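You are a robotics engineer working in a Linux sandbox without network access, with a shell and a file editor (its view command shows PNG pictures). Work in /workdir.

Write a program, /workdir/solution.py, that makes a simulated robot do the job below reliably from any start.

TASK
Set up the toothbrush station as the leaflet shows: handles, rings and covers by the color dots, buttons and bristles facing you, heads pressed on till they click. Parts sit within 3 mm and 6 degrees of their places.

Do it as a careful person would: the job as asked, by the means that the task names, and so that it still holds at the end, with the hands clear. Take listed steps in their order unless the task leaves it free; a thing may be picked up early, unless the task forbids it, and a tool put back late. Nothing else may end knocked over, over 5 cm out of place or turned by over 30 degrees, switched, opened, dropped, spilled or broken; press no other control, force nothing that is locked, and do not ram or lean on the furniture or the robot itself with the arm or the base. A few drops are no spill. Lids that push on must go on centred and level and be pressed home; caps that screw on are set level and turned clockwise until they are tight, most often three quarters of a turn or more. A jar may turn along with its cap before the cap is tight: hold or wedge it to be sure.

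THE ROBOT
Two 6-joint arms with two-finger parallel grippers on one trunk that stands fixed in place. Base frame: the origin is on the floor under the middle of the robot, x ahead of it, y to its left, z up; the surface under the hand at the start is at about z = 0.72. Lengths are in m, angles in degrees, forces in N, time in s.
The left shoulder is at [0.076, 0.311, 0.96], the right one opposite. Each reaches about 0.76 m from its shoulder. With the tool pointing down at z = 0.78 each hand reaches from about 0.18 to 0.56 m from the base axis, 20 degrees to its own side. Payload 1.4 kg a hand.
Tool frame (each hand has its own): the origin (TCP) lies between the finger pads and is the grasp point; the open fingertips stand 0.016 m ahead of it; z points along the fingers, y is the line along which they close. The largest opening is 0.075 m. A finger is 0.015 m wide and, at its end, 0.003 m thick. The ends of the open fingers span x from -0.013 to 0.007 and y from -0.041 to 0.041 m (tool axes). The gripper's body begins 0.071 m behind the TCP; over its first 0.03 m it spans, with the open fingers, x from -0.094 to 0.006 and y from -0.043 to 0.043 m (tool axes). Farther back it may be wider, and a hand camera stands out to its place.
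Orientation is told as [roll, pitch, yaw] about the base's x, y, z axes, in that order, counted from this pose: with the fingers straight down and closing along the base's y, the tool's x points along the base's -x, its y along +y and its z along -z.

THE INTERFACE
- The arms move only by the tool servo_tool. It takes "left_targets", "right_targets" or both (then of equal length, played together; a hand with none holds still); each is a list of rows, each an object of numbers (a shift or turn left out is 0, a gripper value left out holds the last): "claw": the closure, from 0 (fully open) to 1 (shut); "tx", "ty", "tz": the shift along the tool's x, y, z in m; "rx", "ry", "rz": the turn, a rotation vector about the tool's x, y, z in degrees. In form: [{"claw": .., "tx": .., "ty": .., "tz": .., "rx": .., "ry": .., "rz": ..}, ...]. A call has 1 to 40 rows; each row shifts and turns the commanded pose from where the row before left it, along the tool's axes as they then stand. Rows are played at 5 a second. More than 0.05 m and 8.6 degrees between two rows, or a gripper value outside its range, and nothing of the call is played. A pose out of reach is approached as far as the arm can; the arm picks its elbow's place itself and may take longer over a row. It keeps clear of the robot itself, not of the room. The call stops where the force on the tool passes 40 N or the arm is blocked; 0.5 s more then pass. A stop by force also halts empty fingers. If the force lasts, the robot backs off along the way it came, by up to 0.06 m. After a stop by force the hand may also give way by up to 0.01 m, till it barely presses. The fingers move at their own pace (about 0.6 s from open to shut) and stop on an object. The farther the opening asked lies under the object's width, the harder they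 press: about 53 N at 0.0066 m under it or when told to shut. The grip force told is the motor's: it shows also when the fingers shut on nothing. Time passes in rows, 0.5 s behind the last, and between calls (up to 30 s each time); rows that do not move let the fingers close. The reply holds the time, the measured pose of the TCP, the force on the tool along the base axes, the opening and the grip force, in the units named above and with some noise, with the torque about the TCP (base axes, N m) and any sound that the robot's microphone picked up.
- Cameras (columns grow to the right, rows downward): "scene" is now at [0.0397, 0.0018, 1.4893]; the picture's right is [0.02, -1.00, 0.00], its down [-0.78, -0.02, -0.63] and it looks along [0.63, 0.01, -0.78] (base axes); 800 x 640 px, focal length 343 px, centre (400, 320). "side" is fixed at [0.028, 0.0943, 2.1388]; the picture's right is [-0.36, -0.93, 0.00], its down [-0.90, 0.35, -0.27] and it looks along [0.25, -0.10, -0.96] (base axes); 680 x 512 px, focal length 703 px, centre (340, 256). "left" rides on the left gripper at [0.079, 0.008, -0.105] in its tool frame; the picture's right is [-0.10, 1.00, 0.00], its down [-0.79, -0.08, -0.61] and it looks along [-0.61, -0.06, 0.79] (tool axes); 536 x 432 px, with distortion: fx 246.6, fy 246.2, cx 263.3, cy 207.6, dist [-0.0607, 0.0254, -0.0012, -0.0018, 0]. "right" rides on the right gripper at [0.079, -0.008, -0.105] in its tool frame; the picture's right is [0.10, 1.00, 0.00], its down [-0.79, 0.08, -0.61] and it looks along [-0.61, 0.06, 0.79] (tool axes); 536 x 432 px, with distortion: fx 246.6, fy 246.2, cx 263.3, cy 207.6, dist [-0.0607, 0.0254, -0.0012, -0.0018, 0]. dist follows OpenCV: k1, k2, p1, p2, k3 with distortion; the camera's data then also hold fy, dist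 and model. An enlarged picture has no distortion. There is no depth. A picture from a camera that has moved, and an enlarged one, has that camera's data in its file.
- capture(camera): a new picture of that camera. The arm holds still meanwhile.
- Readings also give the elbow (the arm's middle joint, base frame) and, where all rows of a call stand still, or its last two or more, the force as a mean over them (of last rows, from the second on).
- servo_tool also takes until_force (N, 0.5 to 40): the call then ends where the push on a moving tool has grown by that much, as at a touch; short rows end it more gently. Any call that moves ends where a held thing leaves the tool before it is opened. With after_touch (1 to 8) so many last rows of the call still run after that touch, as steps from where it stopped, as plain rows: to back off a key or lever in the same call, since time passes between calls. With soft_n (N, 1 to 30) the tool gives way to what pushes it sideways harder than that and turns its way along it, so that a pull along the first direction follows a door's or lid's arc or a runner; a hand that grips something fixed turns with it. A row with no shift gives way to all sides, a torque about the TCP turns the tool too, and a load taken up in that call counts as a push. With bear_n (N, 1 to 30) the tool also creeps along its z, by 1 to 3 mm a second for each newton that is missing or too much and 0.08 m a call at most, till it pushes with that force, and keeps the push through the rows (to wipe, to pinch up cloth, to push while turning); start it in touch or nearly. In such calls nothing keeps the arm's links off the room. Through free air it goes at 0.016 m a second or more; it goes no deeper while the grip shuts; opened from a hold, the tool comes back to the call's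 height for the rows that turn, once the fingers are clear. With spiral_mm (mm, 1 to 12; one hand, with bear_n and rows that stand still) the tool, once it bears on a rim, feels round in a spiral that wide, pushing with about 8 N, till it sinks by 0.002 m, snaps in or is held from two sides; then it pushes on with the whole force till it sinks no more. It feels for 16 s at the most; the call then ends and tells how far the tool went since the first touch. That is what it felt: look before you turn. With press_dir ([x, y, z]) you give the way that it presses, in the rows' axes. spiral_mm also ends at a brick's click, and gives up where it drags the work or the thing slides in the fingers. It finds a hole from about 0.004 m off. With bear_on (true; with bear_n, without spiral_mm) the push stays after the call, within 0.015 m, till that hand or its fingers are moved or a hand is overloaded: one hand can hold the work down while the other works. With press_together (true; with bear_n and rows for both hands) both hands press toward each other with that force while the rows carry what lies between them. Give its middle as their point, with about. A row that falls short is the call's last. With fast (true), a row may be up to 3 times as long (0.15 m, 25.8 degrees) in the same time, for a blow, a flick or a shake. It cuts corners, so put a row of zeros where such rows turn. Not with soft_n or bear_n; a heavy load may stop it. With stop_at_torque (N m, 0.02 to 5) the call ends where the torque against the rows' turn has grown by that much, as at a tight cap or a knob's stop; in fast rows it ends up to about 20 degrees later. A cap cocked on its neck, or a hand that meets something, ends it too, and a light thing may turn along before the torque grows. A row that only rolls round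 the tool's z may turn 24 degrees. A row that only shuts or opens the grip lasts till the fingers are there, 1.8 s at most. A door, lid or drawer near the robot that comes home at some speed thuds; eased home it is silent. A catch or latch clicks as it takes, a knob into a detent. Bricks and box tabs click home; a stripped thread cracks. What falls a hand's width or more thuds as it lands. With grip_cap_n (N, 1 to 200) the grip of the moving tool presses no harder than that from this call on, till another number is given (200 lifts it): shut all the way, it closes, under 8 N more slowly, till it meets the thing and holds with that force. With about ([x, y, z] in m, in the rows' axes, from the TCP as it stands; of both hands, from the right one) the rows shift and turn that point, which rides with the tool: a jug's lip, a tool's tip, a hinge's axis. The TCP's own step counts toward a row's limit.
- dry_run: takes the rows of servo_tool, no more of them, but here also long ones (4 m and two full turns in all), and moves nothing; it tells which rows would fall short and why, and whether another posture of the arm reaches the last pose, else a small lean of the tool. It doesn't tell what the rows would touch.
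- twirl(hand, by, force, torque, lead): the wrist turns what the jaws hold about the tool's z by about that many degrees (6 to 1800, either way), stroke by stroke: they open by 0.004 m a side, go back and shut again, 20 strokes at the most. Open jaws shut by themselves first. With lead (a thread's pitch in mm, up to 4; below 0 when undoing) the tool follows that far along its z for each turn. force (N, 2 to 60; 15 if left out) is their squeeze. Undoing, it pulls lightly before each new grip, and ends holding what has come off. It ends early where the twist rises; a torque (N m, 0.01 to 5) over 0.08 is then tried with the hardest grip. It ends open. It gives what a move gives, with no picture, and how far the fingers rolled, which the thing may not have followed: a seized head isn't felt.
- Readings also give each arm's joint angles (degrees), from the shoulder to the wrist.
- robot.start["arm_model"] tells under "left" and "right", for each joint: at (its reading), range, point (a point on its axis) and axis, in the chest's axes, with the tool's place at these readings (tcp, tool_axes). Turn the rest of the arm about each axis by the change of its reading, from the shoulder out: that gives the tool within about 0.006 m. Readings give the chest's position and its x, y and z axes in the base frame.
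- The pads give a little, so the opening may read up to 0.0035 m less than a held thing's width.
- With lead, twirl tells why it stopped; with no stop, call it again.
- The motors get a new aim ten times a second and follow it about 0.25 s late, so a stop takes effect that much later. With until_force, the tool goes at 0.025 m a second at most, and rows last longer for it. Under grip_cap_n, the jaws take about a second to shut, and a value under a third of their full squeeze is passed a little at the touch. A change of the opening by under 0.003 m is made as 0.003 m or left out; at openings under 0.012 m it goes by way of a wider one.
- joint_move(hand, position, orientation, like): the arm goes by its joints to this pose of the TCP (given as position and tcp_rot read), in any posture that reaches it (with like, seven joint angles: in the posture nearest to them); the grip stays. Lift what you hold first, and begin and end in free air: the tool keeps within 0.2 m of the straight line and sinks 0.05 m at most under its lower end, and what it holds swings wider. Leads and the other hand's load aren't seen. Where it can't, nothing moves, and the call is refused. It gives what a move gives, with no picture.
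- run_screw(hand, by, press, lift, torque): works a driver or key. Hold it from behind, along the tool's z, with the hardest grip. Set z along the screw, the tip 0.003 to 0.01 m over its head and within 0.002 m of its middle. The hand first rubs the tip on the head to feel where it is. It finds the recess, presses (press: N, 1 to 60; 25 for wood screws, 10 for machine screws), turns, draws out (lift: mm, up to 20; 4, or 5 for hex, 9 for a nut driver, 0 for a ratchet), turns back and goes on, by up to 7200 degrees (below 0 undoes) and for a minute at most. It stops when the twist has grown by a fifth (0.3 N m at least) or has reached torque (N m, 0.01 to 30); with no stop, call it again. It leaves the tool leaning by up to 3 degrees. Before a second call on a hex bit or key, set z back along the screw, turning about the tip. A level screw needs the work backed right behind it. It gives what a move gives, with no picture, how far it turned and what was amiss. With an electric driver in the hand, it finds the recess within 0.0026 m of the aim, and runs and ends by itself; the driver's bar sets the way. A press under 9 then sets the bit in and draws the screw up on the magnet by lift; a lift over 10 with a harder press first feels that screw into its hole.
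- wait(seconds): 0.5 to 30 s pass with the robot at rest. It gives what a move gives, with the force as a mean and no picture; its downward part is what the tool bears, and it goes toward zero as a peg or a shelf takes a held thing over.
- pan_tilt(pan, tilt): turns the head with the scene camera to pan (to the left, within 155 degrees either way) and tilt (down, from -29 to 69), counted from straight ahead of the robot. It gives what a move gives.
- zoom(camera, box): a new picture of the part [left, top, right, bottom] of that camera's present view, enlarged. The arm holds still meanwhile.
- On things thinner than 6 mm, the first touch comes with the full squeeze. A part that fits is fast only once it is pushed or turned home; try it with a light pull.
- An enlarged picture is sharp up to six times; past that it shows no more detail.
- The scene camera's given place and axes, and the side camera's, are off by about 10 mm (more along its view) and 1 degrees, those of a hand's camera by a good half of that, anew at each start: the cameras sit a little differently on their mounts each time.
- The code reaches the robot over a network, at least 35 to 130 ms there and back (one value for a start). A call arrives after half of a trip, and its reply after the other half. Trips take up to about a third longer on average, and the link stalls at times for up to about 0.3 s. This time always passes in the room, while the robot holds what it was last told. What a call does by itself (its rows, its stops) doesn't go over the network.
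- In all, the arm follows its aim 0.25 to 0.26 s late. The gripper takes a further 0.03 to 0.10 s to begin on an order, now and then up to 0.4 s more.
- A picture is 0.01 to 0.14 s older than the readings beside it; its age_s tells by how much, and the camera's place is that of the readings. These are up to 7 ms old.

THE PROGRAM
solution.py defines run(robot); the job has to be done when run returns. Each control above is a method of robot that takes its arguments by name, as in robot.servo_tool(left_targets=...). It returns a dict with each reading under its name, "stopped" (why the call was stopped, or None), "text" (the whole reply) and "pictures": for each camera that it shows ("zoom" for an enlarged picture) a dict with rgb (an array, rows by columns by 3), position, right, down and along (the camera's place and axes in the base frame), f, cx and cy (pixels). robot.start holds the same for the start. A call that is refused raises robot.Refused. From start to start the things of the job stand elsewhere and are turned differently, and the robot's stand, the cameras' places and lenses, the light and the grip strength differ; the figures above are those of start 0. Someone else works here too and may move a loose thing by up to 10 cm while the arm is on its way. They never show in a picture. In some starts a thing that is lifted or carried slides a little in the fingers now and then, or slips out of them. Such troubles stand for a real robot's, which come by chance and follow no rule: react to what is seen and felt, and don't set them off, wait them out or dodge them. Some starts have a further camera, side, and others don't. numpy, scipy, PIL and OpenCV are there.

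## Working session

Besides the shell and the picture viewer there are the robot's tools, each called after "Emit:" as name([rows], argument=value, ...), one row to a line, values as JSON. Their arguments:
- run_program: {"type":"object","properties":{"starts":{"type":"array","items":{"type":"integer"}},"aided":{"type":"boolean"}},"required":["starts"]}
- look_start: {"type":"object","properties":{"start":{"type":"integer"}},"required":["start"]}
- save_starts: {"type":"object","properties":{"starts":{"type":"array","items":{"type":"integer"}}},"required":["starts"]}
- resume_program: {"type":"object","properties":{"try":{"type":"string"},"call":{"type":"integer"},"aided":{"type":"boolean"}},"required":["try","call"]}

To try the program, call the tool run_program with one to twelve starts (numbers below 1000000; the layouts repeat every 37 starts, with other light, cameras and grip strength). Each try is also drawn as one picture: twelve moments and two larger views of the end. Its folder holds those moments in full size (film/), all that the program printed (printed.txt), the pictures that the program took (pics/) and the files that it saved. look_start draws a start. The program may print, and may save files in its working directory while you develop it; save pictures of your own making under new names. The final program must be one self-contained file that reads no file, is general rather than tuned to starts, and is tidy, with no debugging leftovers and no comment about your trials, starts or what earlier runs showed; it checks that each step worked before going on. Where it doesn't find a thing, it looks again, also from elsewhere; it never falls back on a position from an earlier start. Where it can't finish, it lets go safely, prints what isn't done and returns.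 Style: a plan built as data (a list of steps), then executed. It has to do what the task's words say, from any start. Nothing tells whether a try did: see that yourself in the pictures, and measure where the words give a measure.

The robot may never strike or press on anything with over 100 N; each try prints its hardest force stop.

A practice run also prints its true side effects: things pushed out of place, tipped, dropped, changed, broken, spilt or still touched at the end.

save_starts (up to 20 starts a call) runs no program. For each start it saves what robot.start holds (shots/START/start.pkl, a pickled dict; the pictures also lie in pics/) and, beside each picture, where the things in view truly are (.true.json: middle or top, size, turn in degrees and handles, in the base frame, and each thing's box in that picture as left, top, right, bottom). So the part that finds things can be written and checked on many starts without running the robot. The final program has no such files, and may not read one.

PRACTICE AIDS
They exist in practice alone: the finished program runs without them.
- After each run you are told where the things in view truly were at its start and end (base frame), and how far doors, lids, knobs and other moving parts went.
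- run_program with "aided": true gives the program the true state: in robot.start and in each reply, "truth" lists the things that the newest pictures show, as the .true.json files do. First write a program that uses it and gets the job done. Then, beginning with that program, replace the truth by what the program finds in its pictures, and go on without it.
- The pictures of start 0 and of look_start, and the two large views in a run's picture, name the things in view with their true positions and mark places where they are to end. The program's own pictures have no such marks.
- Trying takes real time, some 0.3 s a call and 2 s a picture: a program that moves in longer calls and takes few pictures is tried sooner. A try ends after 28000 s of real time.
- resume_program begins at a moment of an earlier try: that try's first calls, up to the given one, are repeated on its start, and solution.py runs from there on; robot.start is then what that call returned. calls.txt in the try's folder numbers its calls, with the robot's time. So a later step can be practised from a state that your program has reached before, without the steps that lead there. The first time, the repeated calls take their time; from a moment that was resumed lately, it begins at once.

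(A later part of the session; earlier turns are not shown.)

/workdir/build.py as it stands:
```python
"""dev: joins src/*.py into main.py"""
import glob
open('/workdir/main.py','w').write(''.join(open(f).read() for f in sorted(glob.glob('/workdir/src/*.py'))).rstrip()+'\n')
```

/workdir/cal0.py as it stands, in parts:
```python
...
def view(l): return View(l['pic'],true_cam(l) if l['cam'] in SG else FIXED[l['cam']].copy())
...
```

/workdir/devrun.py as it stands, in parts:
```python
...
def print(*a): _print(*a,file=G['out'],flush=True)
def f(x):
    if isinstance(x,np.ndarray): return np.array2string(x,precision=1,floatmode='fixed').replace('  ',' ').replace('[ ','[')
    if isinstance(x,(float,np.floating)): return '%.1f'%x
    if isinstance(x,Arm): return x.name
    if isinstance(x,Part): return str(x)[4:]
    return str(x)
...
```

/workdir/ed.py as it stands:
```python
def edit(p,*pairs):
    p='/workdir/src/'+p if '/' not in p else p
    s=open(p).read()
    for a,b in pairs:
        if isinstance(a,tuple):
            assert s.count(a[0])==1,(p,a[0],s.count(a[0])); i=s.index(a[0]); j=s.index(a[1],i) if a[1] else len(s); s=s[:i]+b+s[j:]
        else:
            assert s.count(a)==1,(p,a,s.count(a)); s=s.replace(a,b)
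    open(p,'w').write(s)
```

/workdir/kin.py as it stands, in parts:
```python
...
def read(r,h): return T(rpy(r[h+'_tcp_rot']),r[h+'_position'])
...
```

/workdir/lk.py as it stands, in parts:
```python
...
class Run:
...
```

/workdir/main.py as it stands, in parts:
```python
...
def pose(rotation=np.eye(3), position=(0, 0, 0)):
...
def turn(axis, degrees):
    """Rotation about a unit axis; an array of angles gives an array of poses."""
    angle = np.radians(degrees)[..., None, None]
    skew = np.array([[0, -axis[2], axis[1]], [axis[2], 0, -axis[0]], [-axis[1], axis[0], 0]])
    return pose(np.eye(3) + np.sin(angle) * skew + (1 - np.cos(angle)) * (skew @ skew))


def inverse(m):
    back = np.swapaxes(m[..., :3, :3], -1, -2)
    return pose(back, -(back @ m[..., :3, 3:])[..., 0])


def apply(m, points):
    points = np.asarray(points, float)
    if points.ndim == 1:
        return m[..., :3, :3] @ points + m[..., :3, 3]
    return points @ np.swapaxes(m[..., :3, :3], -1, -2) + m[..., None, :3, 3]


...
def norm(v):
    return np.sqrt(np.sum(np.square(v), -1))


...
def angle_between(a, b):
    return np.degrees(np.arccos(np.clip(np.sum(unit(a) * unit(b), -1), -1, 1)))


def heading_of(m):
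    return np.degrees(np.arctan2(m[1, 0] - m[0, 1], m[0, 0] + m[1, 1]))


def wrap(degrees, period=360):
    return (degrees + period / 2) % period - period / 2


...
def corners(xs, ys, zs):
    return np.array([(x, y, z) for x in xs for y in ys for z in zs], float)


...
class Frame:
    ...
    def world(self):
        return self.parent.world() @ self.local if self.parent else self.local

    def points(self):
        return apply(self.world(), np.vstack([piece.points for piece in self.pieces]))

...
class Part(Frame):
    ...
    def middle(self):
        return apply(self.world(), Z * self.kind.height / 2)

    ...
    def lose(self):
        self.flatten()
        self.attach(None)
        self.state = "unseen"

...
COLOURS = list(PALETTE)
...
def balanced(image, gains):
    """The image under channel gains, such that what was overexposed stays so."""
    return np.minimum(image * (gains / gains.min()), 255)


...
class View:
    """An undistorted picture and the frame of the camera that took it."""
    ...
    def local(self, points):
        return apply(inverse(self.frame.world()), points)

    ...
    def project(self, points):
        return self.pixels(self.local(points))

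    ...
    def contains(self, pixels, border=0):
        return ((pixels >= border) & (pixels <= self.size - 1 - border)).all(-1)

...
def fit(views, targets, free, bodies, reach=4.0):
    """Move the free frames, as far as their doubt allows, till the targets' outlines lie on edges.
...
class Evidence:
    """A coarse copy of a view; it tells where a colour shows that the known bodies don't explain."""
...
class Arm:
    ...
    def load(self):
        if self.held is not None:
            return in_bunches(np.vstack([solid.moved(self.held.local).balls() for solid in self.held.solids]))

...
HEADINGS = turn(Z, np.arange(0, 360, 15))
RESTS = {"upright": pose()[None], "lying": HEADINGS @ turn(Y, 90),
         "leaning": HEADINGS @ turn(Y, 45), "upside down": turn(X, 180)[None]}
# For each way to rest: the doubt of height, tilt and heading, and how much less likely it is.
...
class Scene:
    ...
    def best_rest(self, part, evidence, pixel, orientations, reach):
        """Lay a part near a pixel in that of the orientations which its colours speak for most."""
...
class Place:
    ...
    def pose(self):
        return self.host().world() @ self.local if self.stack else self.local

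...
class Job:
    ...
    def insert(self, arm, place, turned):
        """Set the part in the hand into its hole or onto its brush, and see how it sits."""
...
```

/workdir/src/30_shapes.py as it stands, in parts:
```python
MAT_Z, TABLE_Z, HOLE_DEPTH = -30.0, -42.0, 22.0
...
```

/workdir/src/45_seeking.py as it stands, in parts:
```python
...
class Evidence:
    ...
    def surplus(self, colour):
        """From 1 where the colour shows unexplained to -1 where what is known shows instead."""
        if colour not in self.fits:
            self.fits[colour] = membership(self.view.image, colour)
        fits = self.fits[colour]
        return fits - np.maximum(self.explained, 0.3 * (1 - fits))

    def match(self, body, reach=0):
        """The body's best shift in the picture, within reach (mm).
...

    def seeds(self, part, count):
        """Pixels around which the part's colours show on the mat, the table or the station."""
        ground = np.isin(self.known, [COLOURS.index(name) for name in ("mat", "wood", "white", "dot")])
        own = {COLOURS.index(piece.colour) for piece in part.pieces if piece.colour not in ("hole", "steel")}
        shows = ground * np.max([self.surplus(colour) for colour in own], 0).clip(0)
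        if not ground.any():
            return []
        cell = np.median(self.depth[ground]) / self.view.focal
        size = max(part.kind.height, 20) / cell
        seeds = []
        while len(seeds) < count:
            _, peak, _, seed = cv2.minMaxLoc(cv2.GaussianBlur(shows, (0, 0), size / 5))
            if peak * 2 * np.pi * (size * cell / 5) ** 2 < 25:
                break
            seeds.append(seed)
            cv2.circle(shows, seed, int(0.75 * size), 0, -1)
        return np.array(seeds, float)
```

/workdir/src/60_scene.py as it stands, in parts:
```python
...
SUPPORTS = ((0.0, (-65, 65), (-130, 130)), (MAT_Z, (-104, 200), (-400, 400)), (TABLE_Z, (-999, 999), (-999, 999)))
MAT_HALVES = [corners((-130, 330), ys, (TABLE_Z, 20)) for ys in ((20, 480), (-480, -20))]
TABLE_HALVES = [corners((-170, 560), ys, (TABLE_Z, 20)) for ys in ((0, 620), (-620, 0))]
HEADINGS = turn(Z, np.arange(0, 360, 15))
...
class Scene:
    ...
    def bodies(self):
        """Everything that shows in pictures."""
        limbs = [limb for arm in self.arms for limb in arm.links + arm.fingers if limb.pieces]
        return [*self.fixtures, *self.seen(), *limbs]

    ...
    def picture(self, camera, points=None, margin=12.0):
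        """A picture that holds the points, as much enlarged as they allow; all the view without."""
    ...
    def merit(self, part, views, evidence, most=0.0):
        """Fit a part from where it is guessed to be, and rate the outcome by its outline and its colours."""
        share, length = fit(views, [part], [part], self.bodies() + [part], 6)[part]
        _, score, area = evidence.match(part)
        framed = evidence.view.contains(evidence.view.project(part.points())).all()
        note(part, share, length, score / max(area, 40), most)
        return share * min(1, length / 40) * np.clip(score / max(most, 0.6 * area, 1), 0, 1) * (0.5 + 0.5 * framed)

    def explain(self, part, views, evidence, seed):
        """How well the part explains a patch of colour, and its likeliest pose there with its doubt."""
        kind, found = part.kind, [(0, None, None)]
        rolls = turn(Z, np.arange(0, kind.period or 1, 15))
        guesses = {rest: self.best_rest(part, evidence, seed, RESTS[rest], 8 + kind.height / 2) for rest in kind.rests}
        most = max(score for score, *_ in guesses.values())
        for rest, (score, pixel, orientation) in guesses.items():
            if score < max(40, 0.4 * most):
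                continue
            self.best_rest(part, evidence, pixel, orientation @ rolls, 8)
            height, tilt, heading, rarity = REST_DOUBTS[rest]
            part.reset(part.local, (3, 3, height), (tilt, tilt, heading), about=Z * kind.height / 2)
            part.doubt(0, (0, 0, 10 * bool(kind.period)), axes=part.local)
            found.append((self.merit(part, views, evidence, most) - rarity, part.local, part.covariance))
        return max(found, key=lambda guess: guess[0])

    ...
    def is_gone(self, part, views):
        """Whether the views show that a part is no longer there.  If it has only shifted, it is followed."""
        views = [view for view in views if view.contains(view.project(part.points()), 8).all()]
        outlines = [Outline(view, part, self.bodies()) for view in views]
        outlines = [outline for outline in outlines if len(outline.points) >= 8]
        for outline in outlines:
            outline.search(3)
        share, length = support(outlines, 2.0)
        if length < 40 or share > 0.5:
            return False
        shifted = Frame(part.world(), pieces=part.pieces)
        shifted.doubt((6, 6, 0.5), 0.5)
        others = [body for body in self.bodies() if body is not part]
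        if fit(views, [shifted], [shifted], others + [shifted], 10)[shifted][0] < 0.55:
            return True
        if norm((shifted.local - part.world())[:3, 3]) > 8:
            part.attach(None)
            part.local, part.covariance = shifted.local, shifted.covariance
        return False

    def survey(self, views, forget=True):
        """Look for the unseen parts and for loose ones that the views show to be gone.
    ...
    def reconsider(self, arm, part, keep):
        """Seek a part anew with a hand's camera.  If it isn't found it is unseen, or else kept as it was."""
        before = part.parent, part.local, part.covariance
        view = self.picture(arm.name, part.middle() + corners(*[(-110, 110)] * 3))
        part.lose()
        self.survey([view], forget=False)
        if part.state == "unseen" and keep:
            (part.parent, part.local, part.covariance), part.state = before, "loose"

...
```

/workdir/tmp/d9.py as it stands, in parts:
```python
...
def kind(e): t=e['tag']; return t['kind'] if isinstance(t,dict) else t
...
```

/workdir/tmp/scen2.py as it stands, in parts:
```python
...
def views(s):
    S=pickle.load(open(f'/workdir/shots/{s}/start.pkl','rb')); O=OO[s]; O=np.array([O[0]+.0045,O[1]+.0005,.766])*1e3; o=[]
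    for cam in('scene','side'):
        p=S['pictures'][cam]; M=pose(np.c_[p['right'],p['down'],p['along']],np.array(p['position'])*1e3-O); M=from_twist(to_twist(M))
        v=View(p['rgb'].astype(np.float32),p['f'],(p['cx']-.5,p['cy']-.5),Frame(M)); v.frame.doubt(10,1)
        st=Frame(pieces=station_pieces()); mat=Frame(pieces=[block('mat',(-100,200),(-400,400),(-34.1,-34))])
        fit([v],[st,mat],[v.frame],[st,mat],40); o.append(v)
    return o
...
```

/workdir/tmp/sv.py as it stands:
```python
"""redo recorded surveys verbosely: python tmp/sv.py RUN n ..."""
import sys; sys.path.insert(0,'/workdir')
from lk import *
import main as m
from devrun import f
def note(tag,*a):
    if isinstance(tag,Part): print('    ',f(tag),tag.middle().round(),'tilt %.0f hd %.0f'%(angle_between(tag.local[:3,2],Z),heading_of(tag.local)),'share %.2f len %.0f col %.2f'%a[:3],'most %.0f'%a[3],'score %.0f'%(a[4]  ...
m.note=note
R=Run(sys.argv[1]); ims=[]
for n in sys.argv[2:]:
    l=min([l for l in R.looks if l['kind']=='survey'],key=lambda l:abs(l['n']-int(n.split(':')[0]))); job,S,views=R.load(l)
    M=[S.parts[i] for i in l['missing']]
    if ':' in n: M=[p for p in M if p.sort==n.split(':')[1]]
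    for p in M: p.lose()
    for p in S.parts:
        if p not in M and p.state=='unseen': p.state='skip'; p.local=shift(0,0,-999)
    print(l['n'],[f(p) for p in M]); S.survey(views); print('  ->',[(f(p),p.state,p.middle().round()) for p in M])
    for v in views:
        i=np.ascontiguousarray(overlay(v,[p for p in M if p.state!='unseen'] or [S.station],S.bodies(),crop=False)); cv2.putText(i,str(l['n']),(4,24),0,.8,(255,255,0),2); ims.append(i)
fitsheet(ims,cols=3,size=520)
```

```bash
cd /workdir && cat tmp/miss.py | head -40; cat src/30_shapes.py | sed -n 1,115p | grep -n "def timer_pieces" -A14; python tmp/sv.py 024_start5 89 853 >/dev/null; cp tmp/a.png tmp/b.png; python tmp/sv.py 024_start12 893 580 582; python - <<'EOF'
import cv2,numpy as np
a=cv2.imread('/workdir/tmp/a.png'); b=cv2.imread('/workdir/tmp/b.png'); w=max(a.shape[1],b.shape[1])
cv2.imwrite('/workdir/tmp/a.png',np.vstack([np.pad(x,((0,0),(0,w-x.shape[1]),(0,0))) for x in (b,a)]))
EOF
```

```text
import sys,pickle,glob,numpy as np
np.set_printoptions(suppress=True,linewidth=200,precision=1)
A=[]
for pre in sys.argv[1:]:
 for d in sorted(glob.glob(f'/workdir/runs/{pre}*')):
    try: D=pickle.load(open(d+'/data.pkl','rb'))
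    except: continue
    for arm in ('left','right'):
        M=[(x[0],x[8]-x[5],x[5]) for x in D if x[1]=='follow' and x[2]==arm and x[9]]
        print(d[-11:],arm,''.join(str(min(9,int(abs(m).max()*2))) for n,m,q in M))
        if 'start5' not in d: A+=[m for n,m,q in M]
A=np.array(A); print(A.mean(0).round(2).tolist(),A.std(0).round(2).tolist(),np.percentile(abs(A),99,axis=0).round(2).tolist())
64:def timer_pieces(_):
65-    return [lathe("red", (0, 9.1), (0.9, 10), (8, 10)), lathe("red", (62, 10), (69.1, 10), (70, 9.1)),
66-            lathe("sand", (8, 6), (24, 6), (35, 0.8), facets=16)]
67-
68-
69-def cup_pieces(_):
70-    return [lathe("teal", (0, 16.5), (0.5, 17), (24, 17)), lathe("teal", (24, 17), (48, 20.1)),
71-            disc("hole", 18.55, shift(z=48))]
72-
73-
74-# Cross-sections of a finger: z, front x, back x, inner y and outer y, counted from the pad.
75-FINGER = np.array([[15.6, 5, -5, 0, 2.2], [15.2, 6.1, -7.7, 0, 2.76], [-10.5, 5.8, -27.4, 0.47, 7.57],
76-                   [-30, 6.3, -46.7, 2.1, 14.9], [-45, 6.4, -67, 2.8, 21], [-54, 6.4, -94, 3, 24],
77-                   [-70, 6.4, -94, 3, 24]])
78-WIDEST = 75.0
893 ['timer']
     timer [-99. 523. -32.] tilt 94 hd 74 share 0.47 len 74 col 1.00 most 669 score 0
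  -> [('timer', 'loose', array([-99., 523., -32.]))]
580 ['green cover']
     green cover [ 65. 312. -14.] tilt 0 hd -0 share 0.96 len 105 col 1.00 most 1191 score 0
     green cover [ 65. 311. -18.] tilt 88 hd -131 share 0.73 len 109 col 0.96 most 1191 score 0
     green cover [ 63. 310. -10.] tilt 43 hd 47 share 0.76 len 110 col 0.96 most 1191 score 0
     green cover [ 63. 310. -14.] tilt 180 hd -111 share 0.67 len 161 col 0.94 most 1191 score 0
  -> [('green cover', 'loose', array([ 65., 312., -14.]))]
582 ['pink cover']
     pink cover [229. 334. -29.] tilt 90 hd 0 share 0.73 len 160 col 0.57 most 502 score 0
  -> [('pink cover', 'loose', array([229., 334., -29.]))]
```

View /workdir/tmp/a.png

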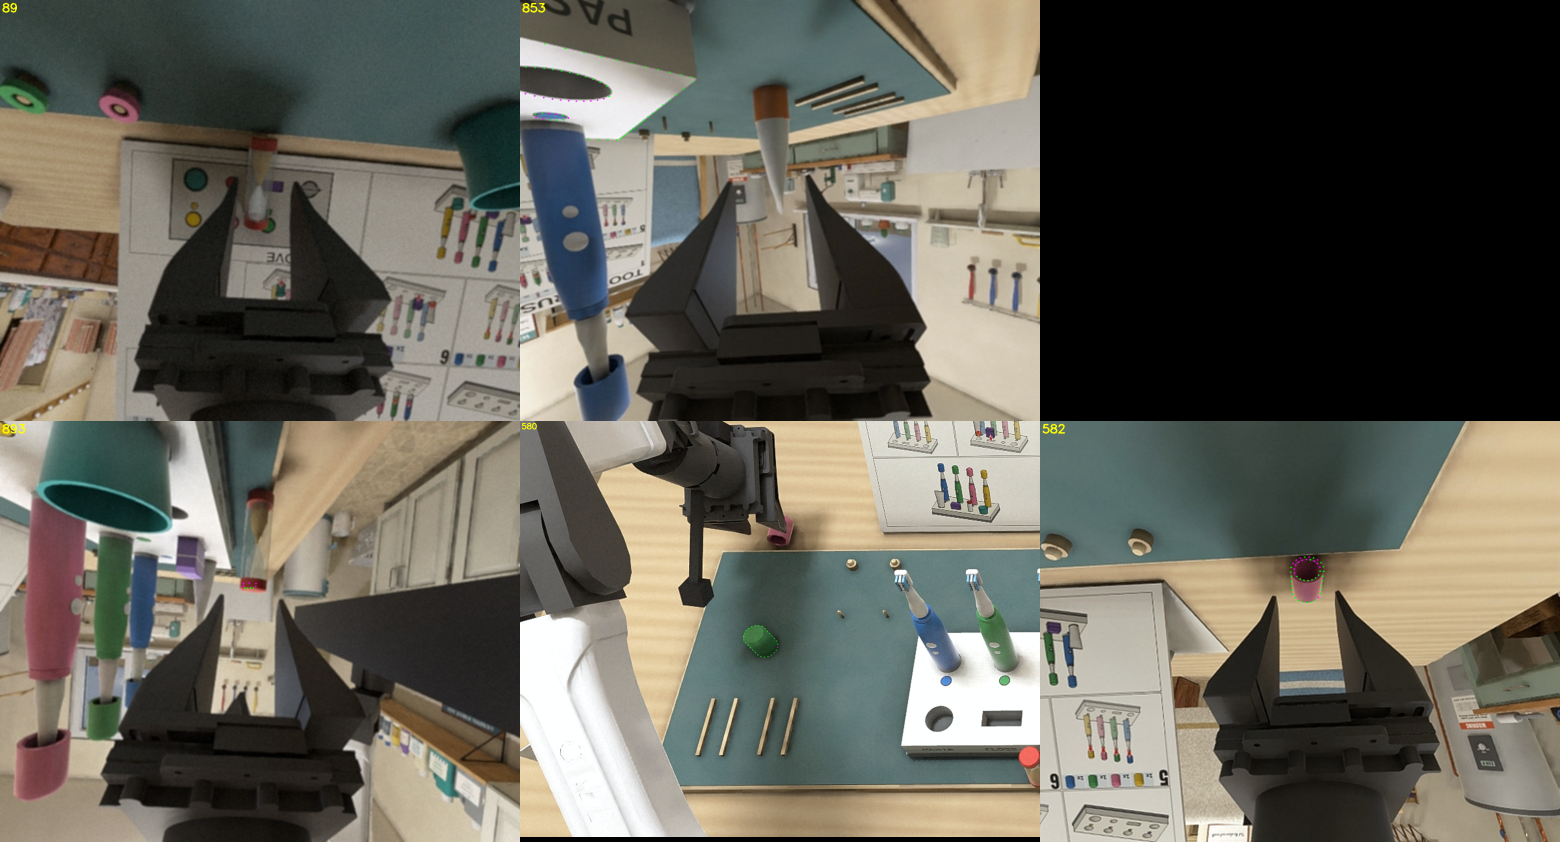

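```bash
cd /workdir && cat > tmp/e2.py <<'EOF'
import sys; sys.path.insert(0,'/workdir')
from ed import edit
edit('45_seeking.py',
(("    def seeds(self, part, count):","        if not ground.any():"),'''    def seeds(self, part, count):
        """Pixels around which the part's colours show on the mat, the table or the station, seen from above."""
        ground = np.isin(self.known, [COLOURS.index(name) for name in ("mat", "wood", "white", "dot")])
        ground &= self.view.frame.world()[2, 3] - TABLE_Z > 0.35 * self.depth
        own = {COLOURS.index(piece.colour) for piece in part.pieces if piece.colour not in ("hole", "steel")}
        white = COLOURS.index("white")
        shows = ground * np.max([self.surplus(colour) * (0.1 if min(own) < colour == white else 1) for colour in own], 0).clip(0)
'''))
edit('60_scene.py',
("((20, 480), (-480, -20))","((-25, 480), (-480, 25))"),
("((0, 620), (-620, 0))","((-30, 620), (-620, 30))"),
(("        share, length = fit(views, [part], [part], self.bodies() + [part], 6)[part]","    def explain(self"),'''        doubt, fits = part.covariance, []
        for _, same in groupby(views, lambda view: view.frame):
            part.covariance = doubt
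            fits.append(fit(list(same), [part], [part], self.bodies() + [part], 6)[part])
        shares, lengths = np.transpose(fits)
        share, length = np.average(shares, weights=lengths), lengths.sum()
        _, score, area = evidence.match(part)
        framed = evidence.view.contains(evidence.view.project(part.points())).mean()
        note(part, share, length, score / max(area, 40), most)
        return share * min(1, length / 40) * np.clip(score / max(most, 0.6 * area, 1), 0, 1) * (0.5 + 0.5 * framed)

'''),
("""            found.append((self.merit(part, views, evidence, most) - rarity, part.local, part.covariance))""",
"""            rarity *= 1 if part.touched or rest == "lying" else 2
            found.append((self.merit(part, views, evidence, most) - rarity, part.local, part.covariance))"""),
("""        views = [view for view in views if view.contains(view.project(part.points()), 8).all()]""",
"""        views = [view for view in views if view.frame is self.head and view.contains(view.project(part.points()), 8).all()]"""),
('''"""Whether the views show that''','''"""Whether the head's views show that'''),
('''        """Seek a part anew with a hand's camera.  If it isn't found it is unseen, or else kept as it was."""''',
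 '''        """Seek a part anew, from the head and from a hand.  If it isn't found it is unseen, or else kept as it was."""'''),
("""        view = self.picture(arm.name, part.middle() + corners(*[(-110, 110)] * 3))
        part.lose()
        self.survey([view], forget=False)""","""        views = [self.picture(camera, part.middle() + corners(*[(-110, 110)] * 3)) for camera in ("scene", arm.name)]
        part.lose()
        self.survey(views, forget=False)"""))
EOF
python tmp/e2.py && python build.py && grep -n "TABLE_Z" src/30_shapes.py | head -2 && python - <<'EOF'
s=open('/workdir/tmp/sv.py').read()
s=s.replace("    for p in M: p.lose()\n","""    if views[0].frame is not S.head:
        C=pickle.load(open(R.d+'/calls.pkl','rb')); c=[c for c in C if c[1]=='zoom' and c[2]['camera']=='scene' and c[0]<l['n']][-1]; b=c[2]['box']; L=S.lenses['scene']; k=L['rgb'].shape[1]/(b[2]-b[0])
        im=cv2.imread(f'{R.d}/raw/{c[0]:04d}.jpg')[...,::-1]; k=im.shape[1]/(b[2]-b[0])
        if l['n']-c[0]<5: views=[View(balanced(im,S.gains['scene']),L['f']*k,((L['cx']-b[0])*k-.5,(L['cy']-b[1])*k-.5),S.head)]+views
    for p in M: p.lose()
""")
open('/workdir/tmp/sv.py','w').write(s)
EOF
python tmp/sv.py 024_start13 55 59; python tmp/sv.py 024_start5 89 853;python tmp/sv.py 024_start12 893 582; python tmp/sv.py 024_start8 13:floss 622 795 805 824 827
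```

```text
1:MAT_Z, TABLE_Z, HOLE_DEPTH = -30.0, -42.0, 22.0
55 ['cup']
     cup [171.  32.  -4.] tilt 41 hd 177 share 0.41 len 307 col 0.91 most 322 score 0
     cup [190.  35. -10.] tilt 90 hd -164 share 0.33 len 291 col 0.79 most 727 score 0
     cup [161.  32.  -2.] tilt 42 hd -177 share 0.32 len 338 col 0.59 most 727 score 0
  -> [('cup', 'unseen', array([161.,  32.,  -2.]))]
59 ['cup']
     cup [180.  31.  -6.] tilt 0 hd 0 share 0.96 len 224 col 0.91 most 1759 score 0
     cup [181.  31. -10.] tilt 91 hd -2 share 0.70 len 163 col 0.86 most 1759 score 0
     cup [177.  31.  -2.] tilt 36 hd -2 share 0.51 len 190 col 0.86 most 1759 score 0
     cup [184.  30.  -6.] tilt 180 hd -169 share 0.59 len 143 col 0.87 most 1759 score 0
  -> [('cup', 'loose', array([180.,  31.,  -6.]))]
89 ['timer']
  -> [('timer', 'unseen', array([ 152., -124.,    5.]))]
853 ['tube']
     tube [-63.  -7.  14.] tilt 90 hd 75 share 0.00 len 0 col 0.00 most 701 score 0
     tube [-60.   4.  15.] tilt 45 hd -135 share 0.00 len 0 col 0.00 most 701 score 0
     tube [-170.  -62.    8.] tilt 0 hd 0 share 0.00 len 0 col 0.00 most 1736 score 0
     tube [-765. -976.  -28.] tilt 90 hd -75 share 0.00 len 0 col 0.00 most 1736 score 0
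     tube [-151.   -9.    4.] tilt 54 hd 44 share 0.10 len 74 col 0.00 most 1736 score 0
     tube [-162.  -34.    8.] tilt 180 hd 0 share 0.00 len 0 col 0.00 most 1736 score 0
  -> [('tube', 'unseen', array([-162.,  -34.,    8.]))]
893 ['timer']
     timer [-101. -110.  -20.] tilt 91 hd 72 share 0.23 len 159 col -0.03 most 45 score 0
     timer [-111. -232.  -32.] tilt 90 hd 44 share 0.02 len 19 col -0.34 most 147 score 0
     timer [-114. -244.  -11.] tilt 45 hd 45 share 0.00 len 0 col -0.16 most 147 score 0
  -> [('timer', 'unseen', array([ -63., -139.,    5.]))]
582 ['pink cover']
     pink cover [229. 333. -29.] tilt 93 hd 5 share 0.75 len 293 col 0.51 most 399 score 0
     pink cover [231. 334. -30.] tilt 95 hd 1 share 0.84 len 287 col 0.60 most 502 score 0
  -> [('pink cover', 'loose', array([231., 334., -30.]))]
13 ['floss']
  -> [('floss', 'unseen', array([114.,  34.,  -5.]))]
622 ['floss']
     floss [116.  39.   3.] tilt 49 hd -62 share 0.40 len 52 col 0.71 most 66 score 0
  -> [('floss', 'unseen', array([116.,  39.,   3.]))]
795 ['floss']
     floss [112.  50.  -5.] tilt 0 hd 105 share 0.53 len 171 col 0.74 most 687 score 0
     floss [125.  49. -10.] tilt 92 hd 86 share 0.32 len 227 col 0.46 most 687 score 0
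     floss [116.  49.  -2.] tilt 54 hd 140 share 0.30 len 221 col 0.27 most 687 score 0
     floss [112.  47.  -5.] tilt 180 hd 56 share 0.77 len 181 col 0.65 most 687 score 0
  -> [('floss', 'loose', array([112.,  47.,  -5.]))]
805 ['floss']
     floss [113.  27. -22.] tilt 89 hd 96 share 0.53 len 176 col 0.98 most 1152 score 0
     floss [111.  35.  -4.] tilt 43 hd 89 share 0.57 len 204 col 0.89 most 1152 score 0
  -> [('floss', 'loose', array([113.,  27., -22.]))]
824 ['floss']
  -> [('floss', 'unseen', array([117.,  35.,  -5.]))]
827 ['floss']
     floss [104.  47.  -5.] tilt 0 hd 95 share 0.86 len 106 col 0.94 most 2417 score 0
     floss [109.  43. -11.] tilt 90 hd -92 share 0.66 len 112 col 0.94 most 2417 score 0
     floss [109.  45. -10.] tilt 47 hd -77 share 0.34 len 113 col 0.65 most 2417 score 0
     floss [104.  47.  -5.] tilt 180 hd -21 share 0.86 len 104 col 0.92 most 2417 score 0
  -> [('floss', 'loose', array([104.,  47.,  -5.]))]
```

```bash
cd /workdir && grep -n "def floss_pieces" -A8 src/30_shapes.py; cat > tmp/t1.py <<'EOF'
import sys; sys.path.insert(0,'/workdir')
from lk import *
R=Run('024_start8'); l=[l for l in R.looks if l['kind']=='survey'][0]; job,S,views=R.load(l)
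p=[q for q in S.parts if q.sort=='floss'][0]; p.lose()
E=Evidence(views[0],S.bodies()); s=E.seeds(p,4); print(s)
for rest in p.kind.rests: print(rest,S.best_rest(p,E,s[0],RESTS[rest],33)[:2],p.middle())
for h in range(0,180,15):
    S.lay(p,turn(Z,h),E.view,s[0]); print(h,E.match(p,33))
x,y=s[0].astype(int); print(E.surplus(COLOURS.index('purple'))[y-20:y+20:4,x-12:x+13:2].round(1))
EOF
python tmp/t1.py
```

```text
58:def floss_pieces(_):
59-    section = (-7.85, 7.85), (-19.7, 19.7)
60-    lid = np.vstack([corners(*section, (37.6, 45)), corners((-7.6, 7.6), (-16.4, 16.4), (49.8,))])
61-    return [block("purple", *section, (0, 36.6)), block("white", *section, (36.6, 37.6)), Piece("purple", lid)]
62-
63-
64-def timer_pieces(_):
65-    return [lathe("red", (0, 9.1), (0.9, 10), (8, 10)), lathe("red", (62, 10), (69.1, 10), (70, 9.1)),
66-            lathe("sand", (8, 6), (24, 6), (35, 0.8), facets=16)]
[[381. 132.]]
upright (np.float64(-8.293802650903817), array([390., 140.])) [104.5   32.42  -5.1 ]
lying (np.float64(-25.93802804025803), array([393., 139.])) [117.74  28.65 -22.15]
leaning (np.float64(7.196267328600627), array([389., 133.])) [117.04  33.87  -6.84]
upside down (np.float64(-3.8882991361345893), array([389., 134.])) [114.2   33.82  -5.1 ]
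0 (array([9, 8]), np.float64(-8.293802650903817), np.float64(1624.3236459531195))
15 (array([9, 7]), np.float64(-31.06411492236054), np.float64(1659.846140031993))
30 (array([9, 6]), np.float64(-75.20581907309666), np.float64(1663.452236087328))
45 (array([7, 3]), np.float64(-79.60437139764836), np.float64(1591.7871382035644))
60 (array([0, 4]), np.float64(167.83490948264773), np.float64(1440.5777720048566))
75 (array([0, 4]), np.float64(473.61306506625), np.float64(1218.8175007263555))
90 (array([0, 5]), np.float64(821.2743711790383), np.float64(978.2526167288364))
105 (array([0, 4]), np.float64(673.9774659123474), np.float64(1119.7331670142353))
120 (array([-1,  4]), np.float64(331.87663020029413), np.float64(1362.1415050436))
135 (array([-1,  4]), np.float64(68.98851495387461), np.float64(1531.2709477985352))
150 (array([ 9, 10]), np.float64(-72.0646357090994), np.float64(1644.259406444766))
165 (array([9, 9]), np.float64(-46.358250723622476), np.float64(1673.451691617688))
[[-1.  -1.  -1.  -1.  -1.  -1.  -1.  -1.  -1.  -1.  -1.  -1.  -1. ]
 [-1.  -1.  -0.3  1.   1.   1.   1.   1.   1.  -1.  -1.  -1.  -1. ]
 [-1.  -1.  -0.3  1.   1.   1.   1.   1.   1.  -1.  -1.  -1.  -1. ]
 [-1.  -1.  -1.   1.   1.   1.   1.   1.   1.  -1.  -1.  -1.  -1. ]
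 [-1.  -1.  -1.   1.   1.   1.   1.   1.   1.  -0.3 -1.  -1.  -1. ]
 [-1.  -1.  -1.   1.   1.   1.   1.   1.   1.  -0.1 -1.  -1.  -1. ]
 [-1.  -1.  -1.   1.   1.   1.   1.   1.   1.   1.  -1.  -1.  -1. ]
 [-1.  -1.  -1.   0.2  1.   1.   1.   1.   1.   1.  -1.  -1.  -1. ]
 [-1.  -1.  -1.  -0.3  0.  -0.3 -0.2 -0.1  0.1  0.8 -1.  -1.  -1. ]
 [-1.  -1.  -1.  -0.3  1.   1.   1.   1.   1.   1.  -1.  -1.  -1. ]]
```

```bash
cd /workdir && cat > tmp/e3.py <<'EOF'
import sys; sys.path.insert(0,'/workdir')
from ed import edit
edit('60_scene.py',
('''RESTS = {"upright": pose()[None], "lying": HEADINGS @ turn(Y, 90),
         "leaning": HEADINGS @ turn(Y, 45), "upside down": turn(X, 180)[None]}''',
'''RESTS = {"upright": HEADINGS[:12:2], "lying": HEADINGS @ turn(Y, 90),
         "leaning": HEADINGS @ turn(Y, 45), "upside down": HEADINGS[:12:2] @ turn(X, 180)}'''))
EOF
python tmp/e3.py; python build.py; cat > tmp/fs.py <<'EOF'
"""redo first surveys against the truth"""
import sys,os,time; sys.path.insert(0,'/workdir')
from lk import *
import main as m
from devrun import f
m.note=lambda *a:0
for d in sorted(sum([glob.glob(f'/workdir/runs/{p}*') for p in sys.argv[1:]],[])):
    if not os.path.exists(d+'/looks.pkl'): continue
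    R=Run(d.split('/')[-1]+'/'); R.d=d; R.looks=pickle.load(open(d+'/looks.pkl','rb')); l=R.looks[0]; job,S,views=R.load(l); t0=time.time()
    for p in S.parts: p.lose()
    S.survey(views); out=[]
    for p in S.parts:
        if p.state=='unseen': out.append(f(p)+' UNSEEN'); continue
        T=[t for n,t in l['truth'].items() if p.sort in n and (p.colour or '') in n and p.sort!='head']
        if not T: continue
        c=apply(inverse(S.base),p.middle()); t=T[0]; e=c-np.array(t['centre'])*1e3
        tilt=angle_between(p.local[:3,2],Z); dy=wrap(heading_of(p.local)-t['yaw']-90,180) if p.kind.period==180 and tilt<20 else 0
        if p.sort!='handle' and (norm(e[:2])>14 or abs(tilt-t['tilt'])>8 or abs(dy)>8): out.append(f'{f(p)} {e.round()} tilt {tilt:.0f}/{t["tilt"]} dy {dy:.0f}')
    print(d.split('/')[-1],'%.0fs'%(time.time()-t0),out,flush=True)
EOF
python tmp/fs.py 018 019 024; python tmp/sv.py 024_start8 622 795 824 | grep -- '->'
```

```text
018_start1 12s []
018_start10 9s []
018_start2 10s []
018_start3 9s []
018_start4 11s []
018_start5 9s ['tube [ 3. 22.  6.] tilt 1/0 dy 8', 'cup [ 5. 25.  4.] tilt 0/0 dy 0', 'floss [ 4. 24.  5.] tilt 0/0 dy -0', 'timer [12. 25. -2.] tilt 45/45 dy 0', 'blue cover [ 9. 25.  6.] tilt 0/0 dy 0', 'green cover [ 1. 24.  6.] tilt 0/0 dy 0', 'pink cover [-0. 25.  6.] tilt 92/90 dy 0', 'yellow cover [ 8. 25.  6.] tilt 0/0 dy 0', 'blue ring [ 3. 25.  5.] tilt 0/0 dy 0', 'green ring [ 7. 25.  5.] tilt 0/0 dy 0', 'pink ring [ 7. 25.  5.] tilt 0/0 dy 0', 'yellow ring [ 2. 25.  5.] tilt 0/0 dy 0']
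018_start6 10s ['tube [-14.  -4.   3.] tilt 0/0 dy 0', 'floss [1. 1. 3.] tilt 0/0 dy -87', 'green cover [-14.  -4.   3.] tilt 0/0 dy 0', 'pink cover [-15.  -3.   3.] tilt 0/0 dy 0', 'blue ring [-14.  -3.   3.] tilt 0/0 dy 0', 'yellow ring [-14.  -3.   3.] tilt 0/0 dy 0']
018_start7 13s ['green cover [ 12. -10. -14.] tilt 0/0 dy 0', 'pink cover [ 14. -11. -14.] tilt 0/0 dy 0', 'blue ring [ 10. -11. -15.] tilt 0/0 dy 0', 'yellow ring [ 11. -11. -15.] tilt 0/0 dy 0']
019_start11 12s []
019_start37 12s ['tube [ 14. -21.  -3.] tilt 0/0 dy -0', 'cup [  9. -24.  -4.] tilt 0/0 dy 0', 'floss [ 13. -24.  -4.] tilt 0/0 dy -9', 'timer [  7. -21.  -4.] tilt 0/0 dy 0', 'blue cover [  5. -24.  -3.] tilt 0/0 dy 0', 'green cover [ 16. -24.  -3.] tilt 0/0 dy 0', 'pink cover [ 16. -24.  -3.] tilt 0/0 dy 0', 'yellow cover [  6. -23.  -3.] tilt 0/0 dy 0', 'blue ring [ 14. -24.  -4.] tilt 0/0 dy 0', 'green ring [  7. -25.  -4.] tilt 0/0 dy 0', 'pink ring [  8. -24.  -4.] tilt 0/0 dy 0', 'yellow ring [ 15. -24.  -4.] tilt 0/0 dy 0']
019_start38 14s ['tube [  6. -14.   9.] tilt 1/0 dy 8', 'cup [  1. -16.   8.] tilt 0/0 dy 0', 'floss [  2. -16.   8.] tilt 0/0 dy -0', 'blue cover [ -1. -15.   9.] tilt 0/0 dy 0', 'green cover [  7. -14.   9.] tilt 0/0 dy 0', 'pink cover [  8. -15.   9.] tilt 0/0 dy 0', 'yellow cover [ -0. -14.   9.] tilt 0/0 dy 0', 'blue ring [  6. -15.   8.] tilt 0/0 dy 0', 'green ring [  1. -15.   8.] tilt 0/0 dy 0', 'pink ring [  2. -15.   8.] tilt 0/0 dy 0', 'yellow ring [  6. -15.   8.] tilt 0/0 dy 0']
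019_start8 11s ['tube [ 14.  -1. -14.] tilt 0/0 dy 0', 'blue cover [  9.  -4. -17.] tilt 90/0 dy 0', 'green cover [ 15.  -3. -14.] tilt 0/0 dy 0', 'pink cover [ 15.  -4. -14.] tilt 0/0 dy 0', 'blue ring [ 14.  -3. -15.] tilt 0/0 dy 0', 'yellow ring [ 14.  -4. -15.] tilt 0/0 dy 0']
019_start9 12s []
024_start10 11s []
024_start12 11s []
024_start13 13s []
024_start14 14s ['pink cover [ 10. -11.   9.] tilt 0/0 dy 0']
024_start5 11s ['tube [ 3. 22.  6.] tilt 1/0 dy 8', 'cup [ 5. 25.  5.] tilt 0/0 dy 0', 'floss [ 4. 24.  5.] tilt 1/0 dy -0', 'timer [12. 25. -2.] tilt 45/45 dy 0', 'blue cover [ 9. 25.  6.] tilt 0/0 dy 0', 'green cover [ 1. 24.  6.] tilt 0/0 dy 0', 'pink cover [-0. 25.  6.] tilt 92/90 dy 0', 'yellow cover [ 8. 25.  6.] tilt 0/0 dy 0', 'blue ring [ 3. 25.  5.] tilt 0/0 dy 0', 'green ring [ 7. 25.  5.] tilt 0/0 dy 0', 'pink ring [ 7. 25.  6.] tilt 0/0 dy 0', 'yellow ring [ 2. 25.  6.] tilt 0/0 dy 0']
024_start8 12s ['tube [ 14.  -1. -14.] tilt 0/0 dy 0', 'green cover [ 15.  -3. -14.] tilt 0/0 dy 0', 'pink cover [ 15.  -4. -14.] tilt 0/0 dy 0', 'blue ring [ 14.  -3. -15.] tilt 0/0 dy 0', 'yellow ring [ 14.  -4. -15.] tilt 0/0 dy 0']
  -> [('floss', 'loose', array([111.,  45.,  -5.]))]
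  -> [('floss', 'loose', array([113.,  48.,  -5.]))]
  -> [('floss', 'loose', array([119.,  46.,  -5.]))]
```

```bash
cd /workdir && python - <<'EOF'
from ed import edit
edit('60_scene.py',("""            rarity *= 1 if part.touched or rest == "lying" else 2\n""",""))
EOF
python build.py; python tmp/sv.py 024_start8 795; python tmp/sv.py 018_start6 13:floss; cp tmp/a.png tmp/b.png;  python tmp/sv.py 019_start8 13:cover | grep blue; python - <<'EOF'
import cv2,numpy as np
a=cv2.imread('/workdir/tmp/a.png'); b=cv2.imread('/workdir/tmp/b.png'); w=max(a.shape[1],b.shape[1])
cv2.imwrite('/workdir/tmp/a.png',np.vstack([np.pad(x,((0,0),(0,w-x.shape[1]),(0,0))) for x in (b,a)])[:,:1040])
EOF
```

```text
795 ['floss']
     floss [113.  48.  -5.] tilt 0 hd 95 share 0.92 len 214 col 0.38 most 202 score 0
     floss [113.  48.  -5.] tilt 180 hd -128 share 0.84 len 217 col 0.42 most 202 score 0
     floss [112.  50.  -5.] tilt 0 hd 105 share 0.53 len 171 col 0.74 most 947 score 0
     floss [125.  49. -10.] tilt 92 hd 86 share 0.32 len 227 col 0.46 most 947 score 0
     floss [116.  49.  -2.] tilt 54 hd 140 share 0.30 len 221 col 0.27 most 947 score 0
     floss [112.  47.  -5.] tilt 180 hd 37 share 0.81 len 182 col 0.65 most 947 score 0
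  -> [('floss', 'loose', array([112.,  47.,  -5.]))]
13 ['floss']
     floss [184.  -3.  -5.] tilt 0 hd 150 share 0.87 len 27 col 0.69 most 99 score 0
     floss [184.   1. -10.] tilt 90 hd 1 share 0.40 len 82 col 0.66 most 99 score 0
     floss [191.  -1.  -6.] tilt 46 hd 90 share 0.48 len 73 col 0.65 most 99 score 0
     floss [171.  -4.  -5.] tilt 180 hd -33 share 1.00 len 30 col 0.63 most 99 score 0
  -> [('floss', 'loose', array([184.,  -3.,  -5.]))]
13 ['blue cover', 'green cover', 'pink cover', 'yellow cover']
     blue cover [ 187. -387.  -14.] tilt 0 hd 0 share 0.90 len 107 col 0.89 most 1016 score 0
     blue cover [ 187. -387.  -17.] tilt 90 hd 145 share 1.00 len 108 col 0.88 most 1016 score 0
     blue cover [ 182. -384.  -11.] tilt 37 hd -21 share 0.62 len 110 col 0.82 most 1016 score 0
     blue cover [ 185. -386.  -14.] tilt 180 hd -144 share 0.60 len 161 col 0.51 most 1016 score 0
  -> [('blue cover', 'loose', array([ 187., -387.,  -17.])), ('green cover', 'loose', array([110., 295., -14.])), ('pink cover', 'loose', array([187., 369., -14.])), ('yellow cover', 'loose', array([ 118., -309.,  -14.]))]
```

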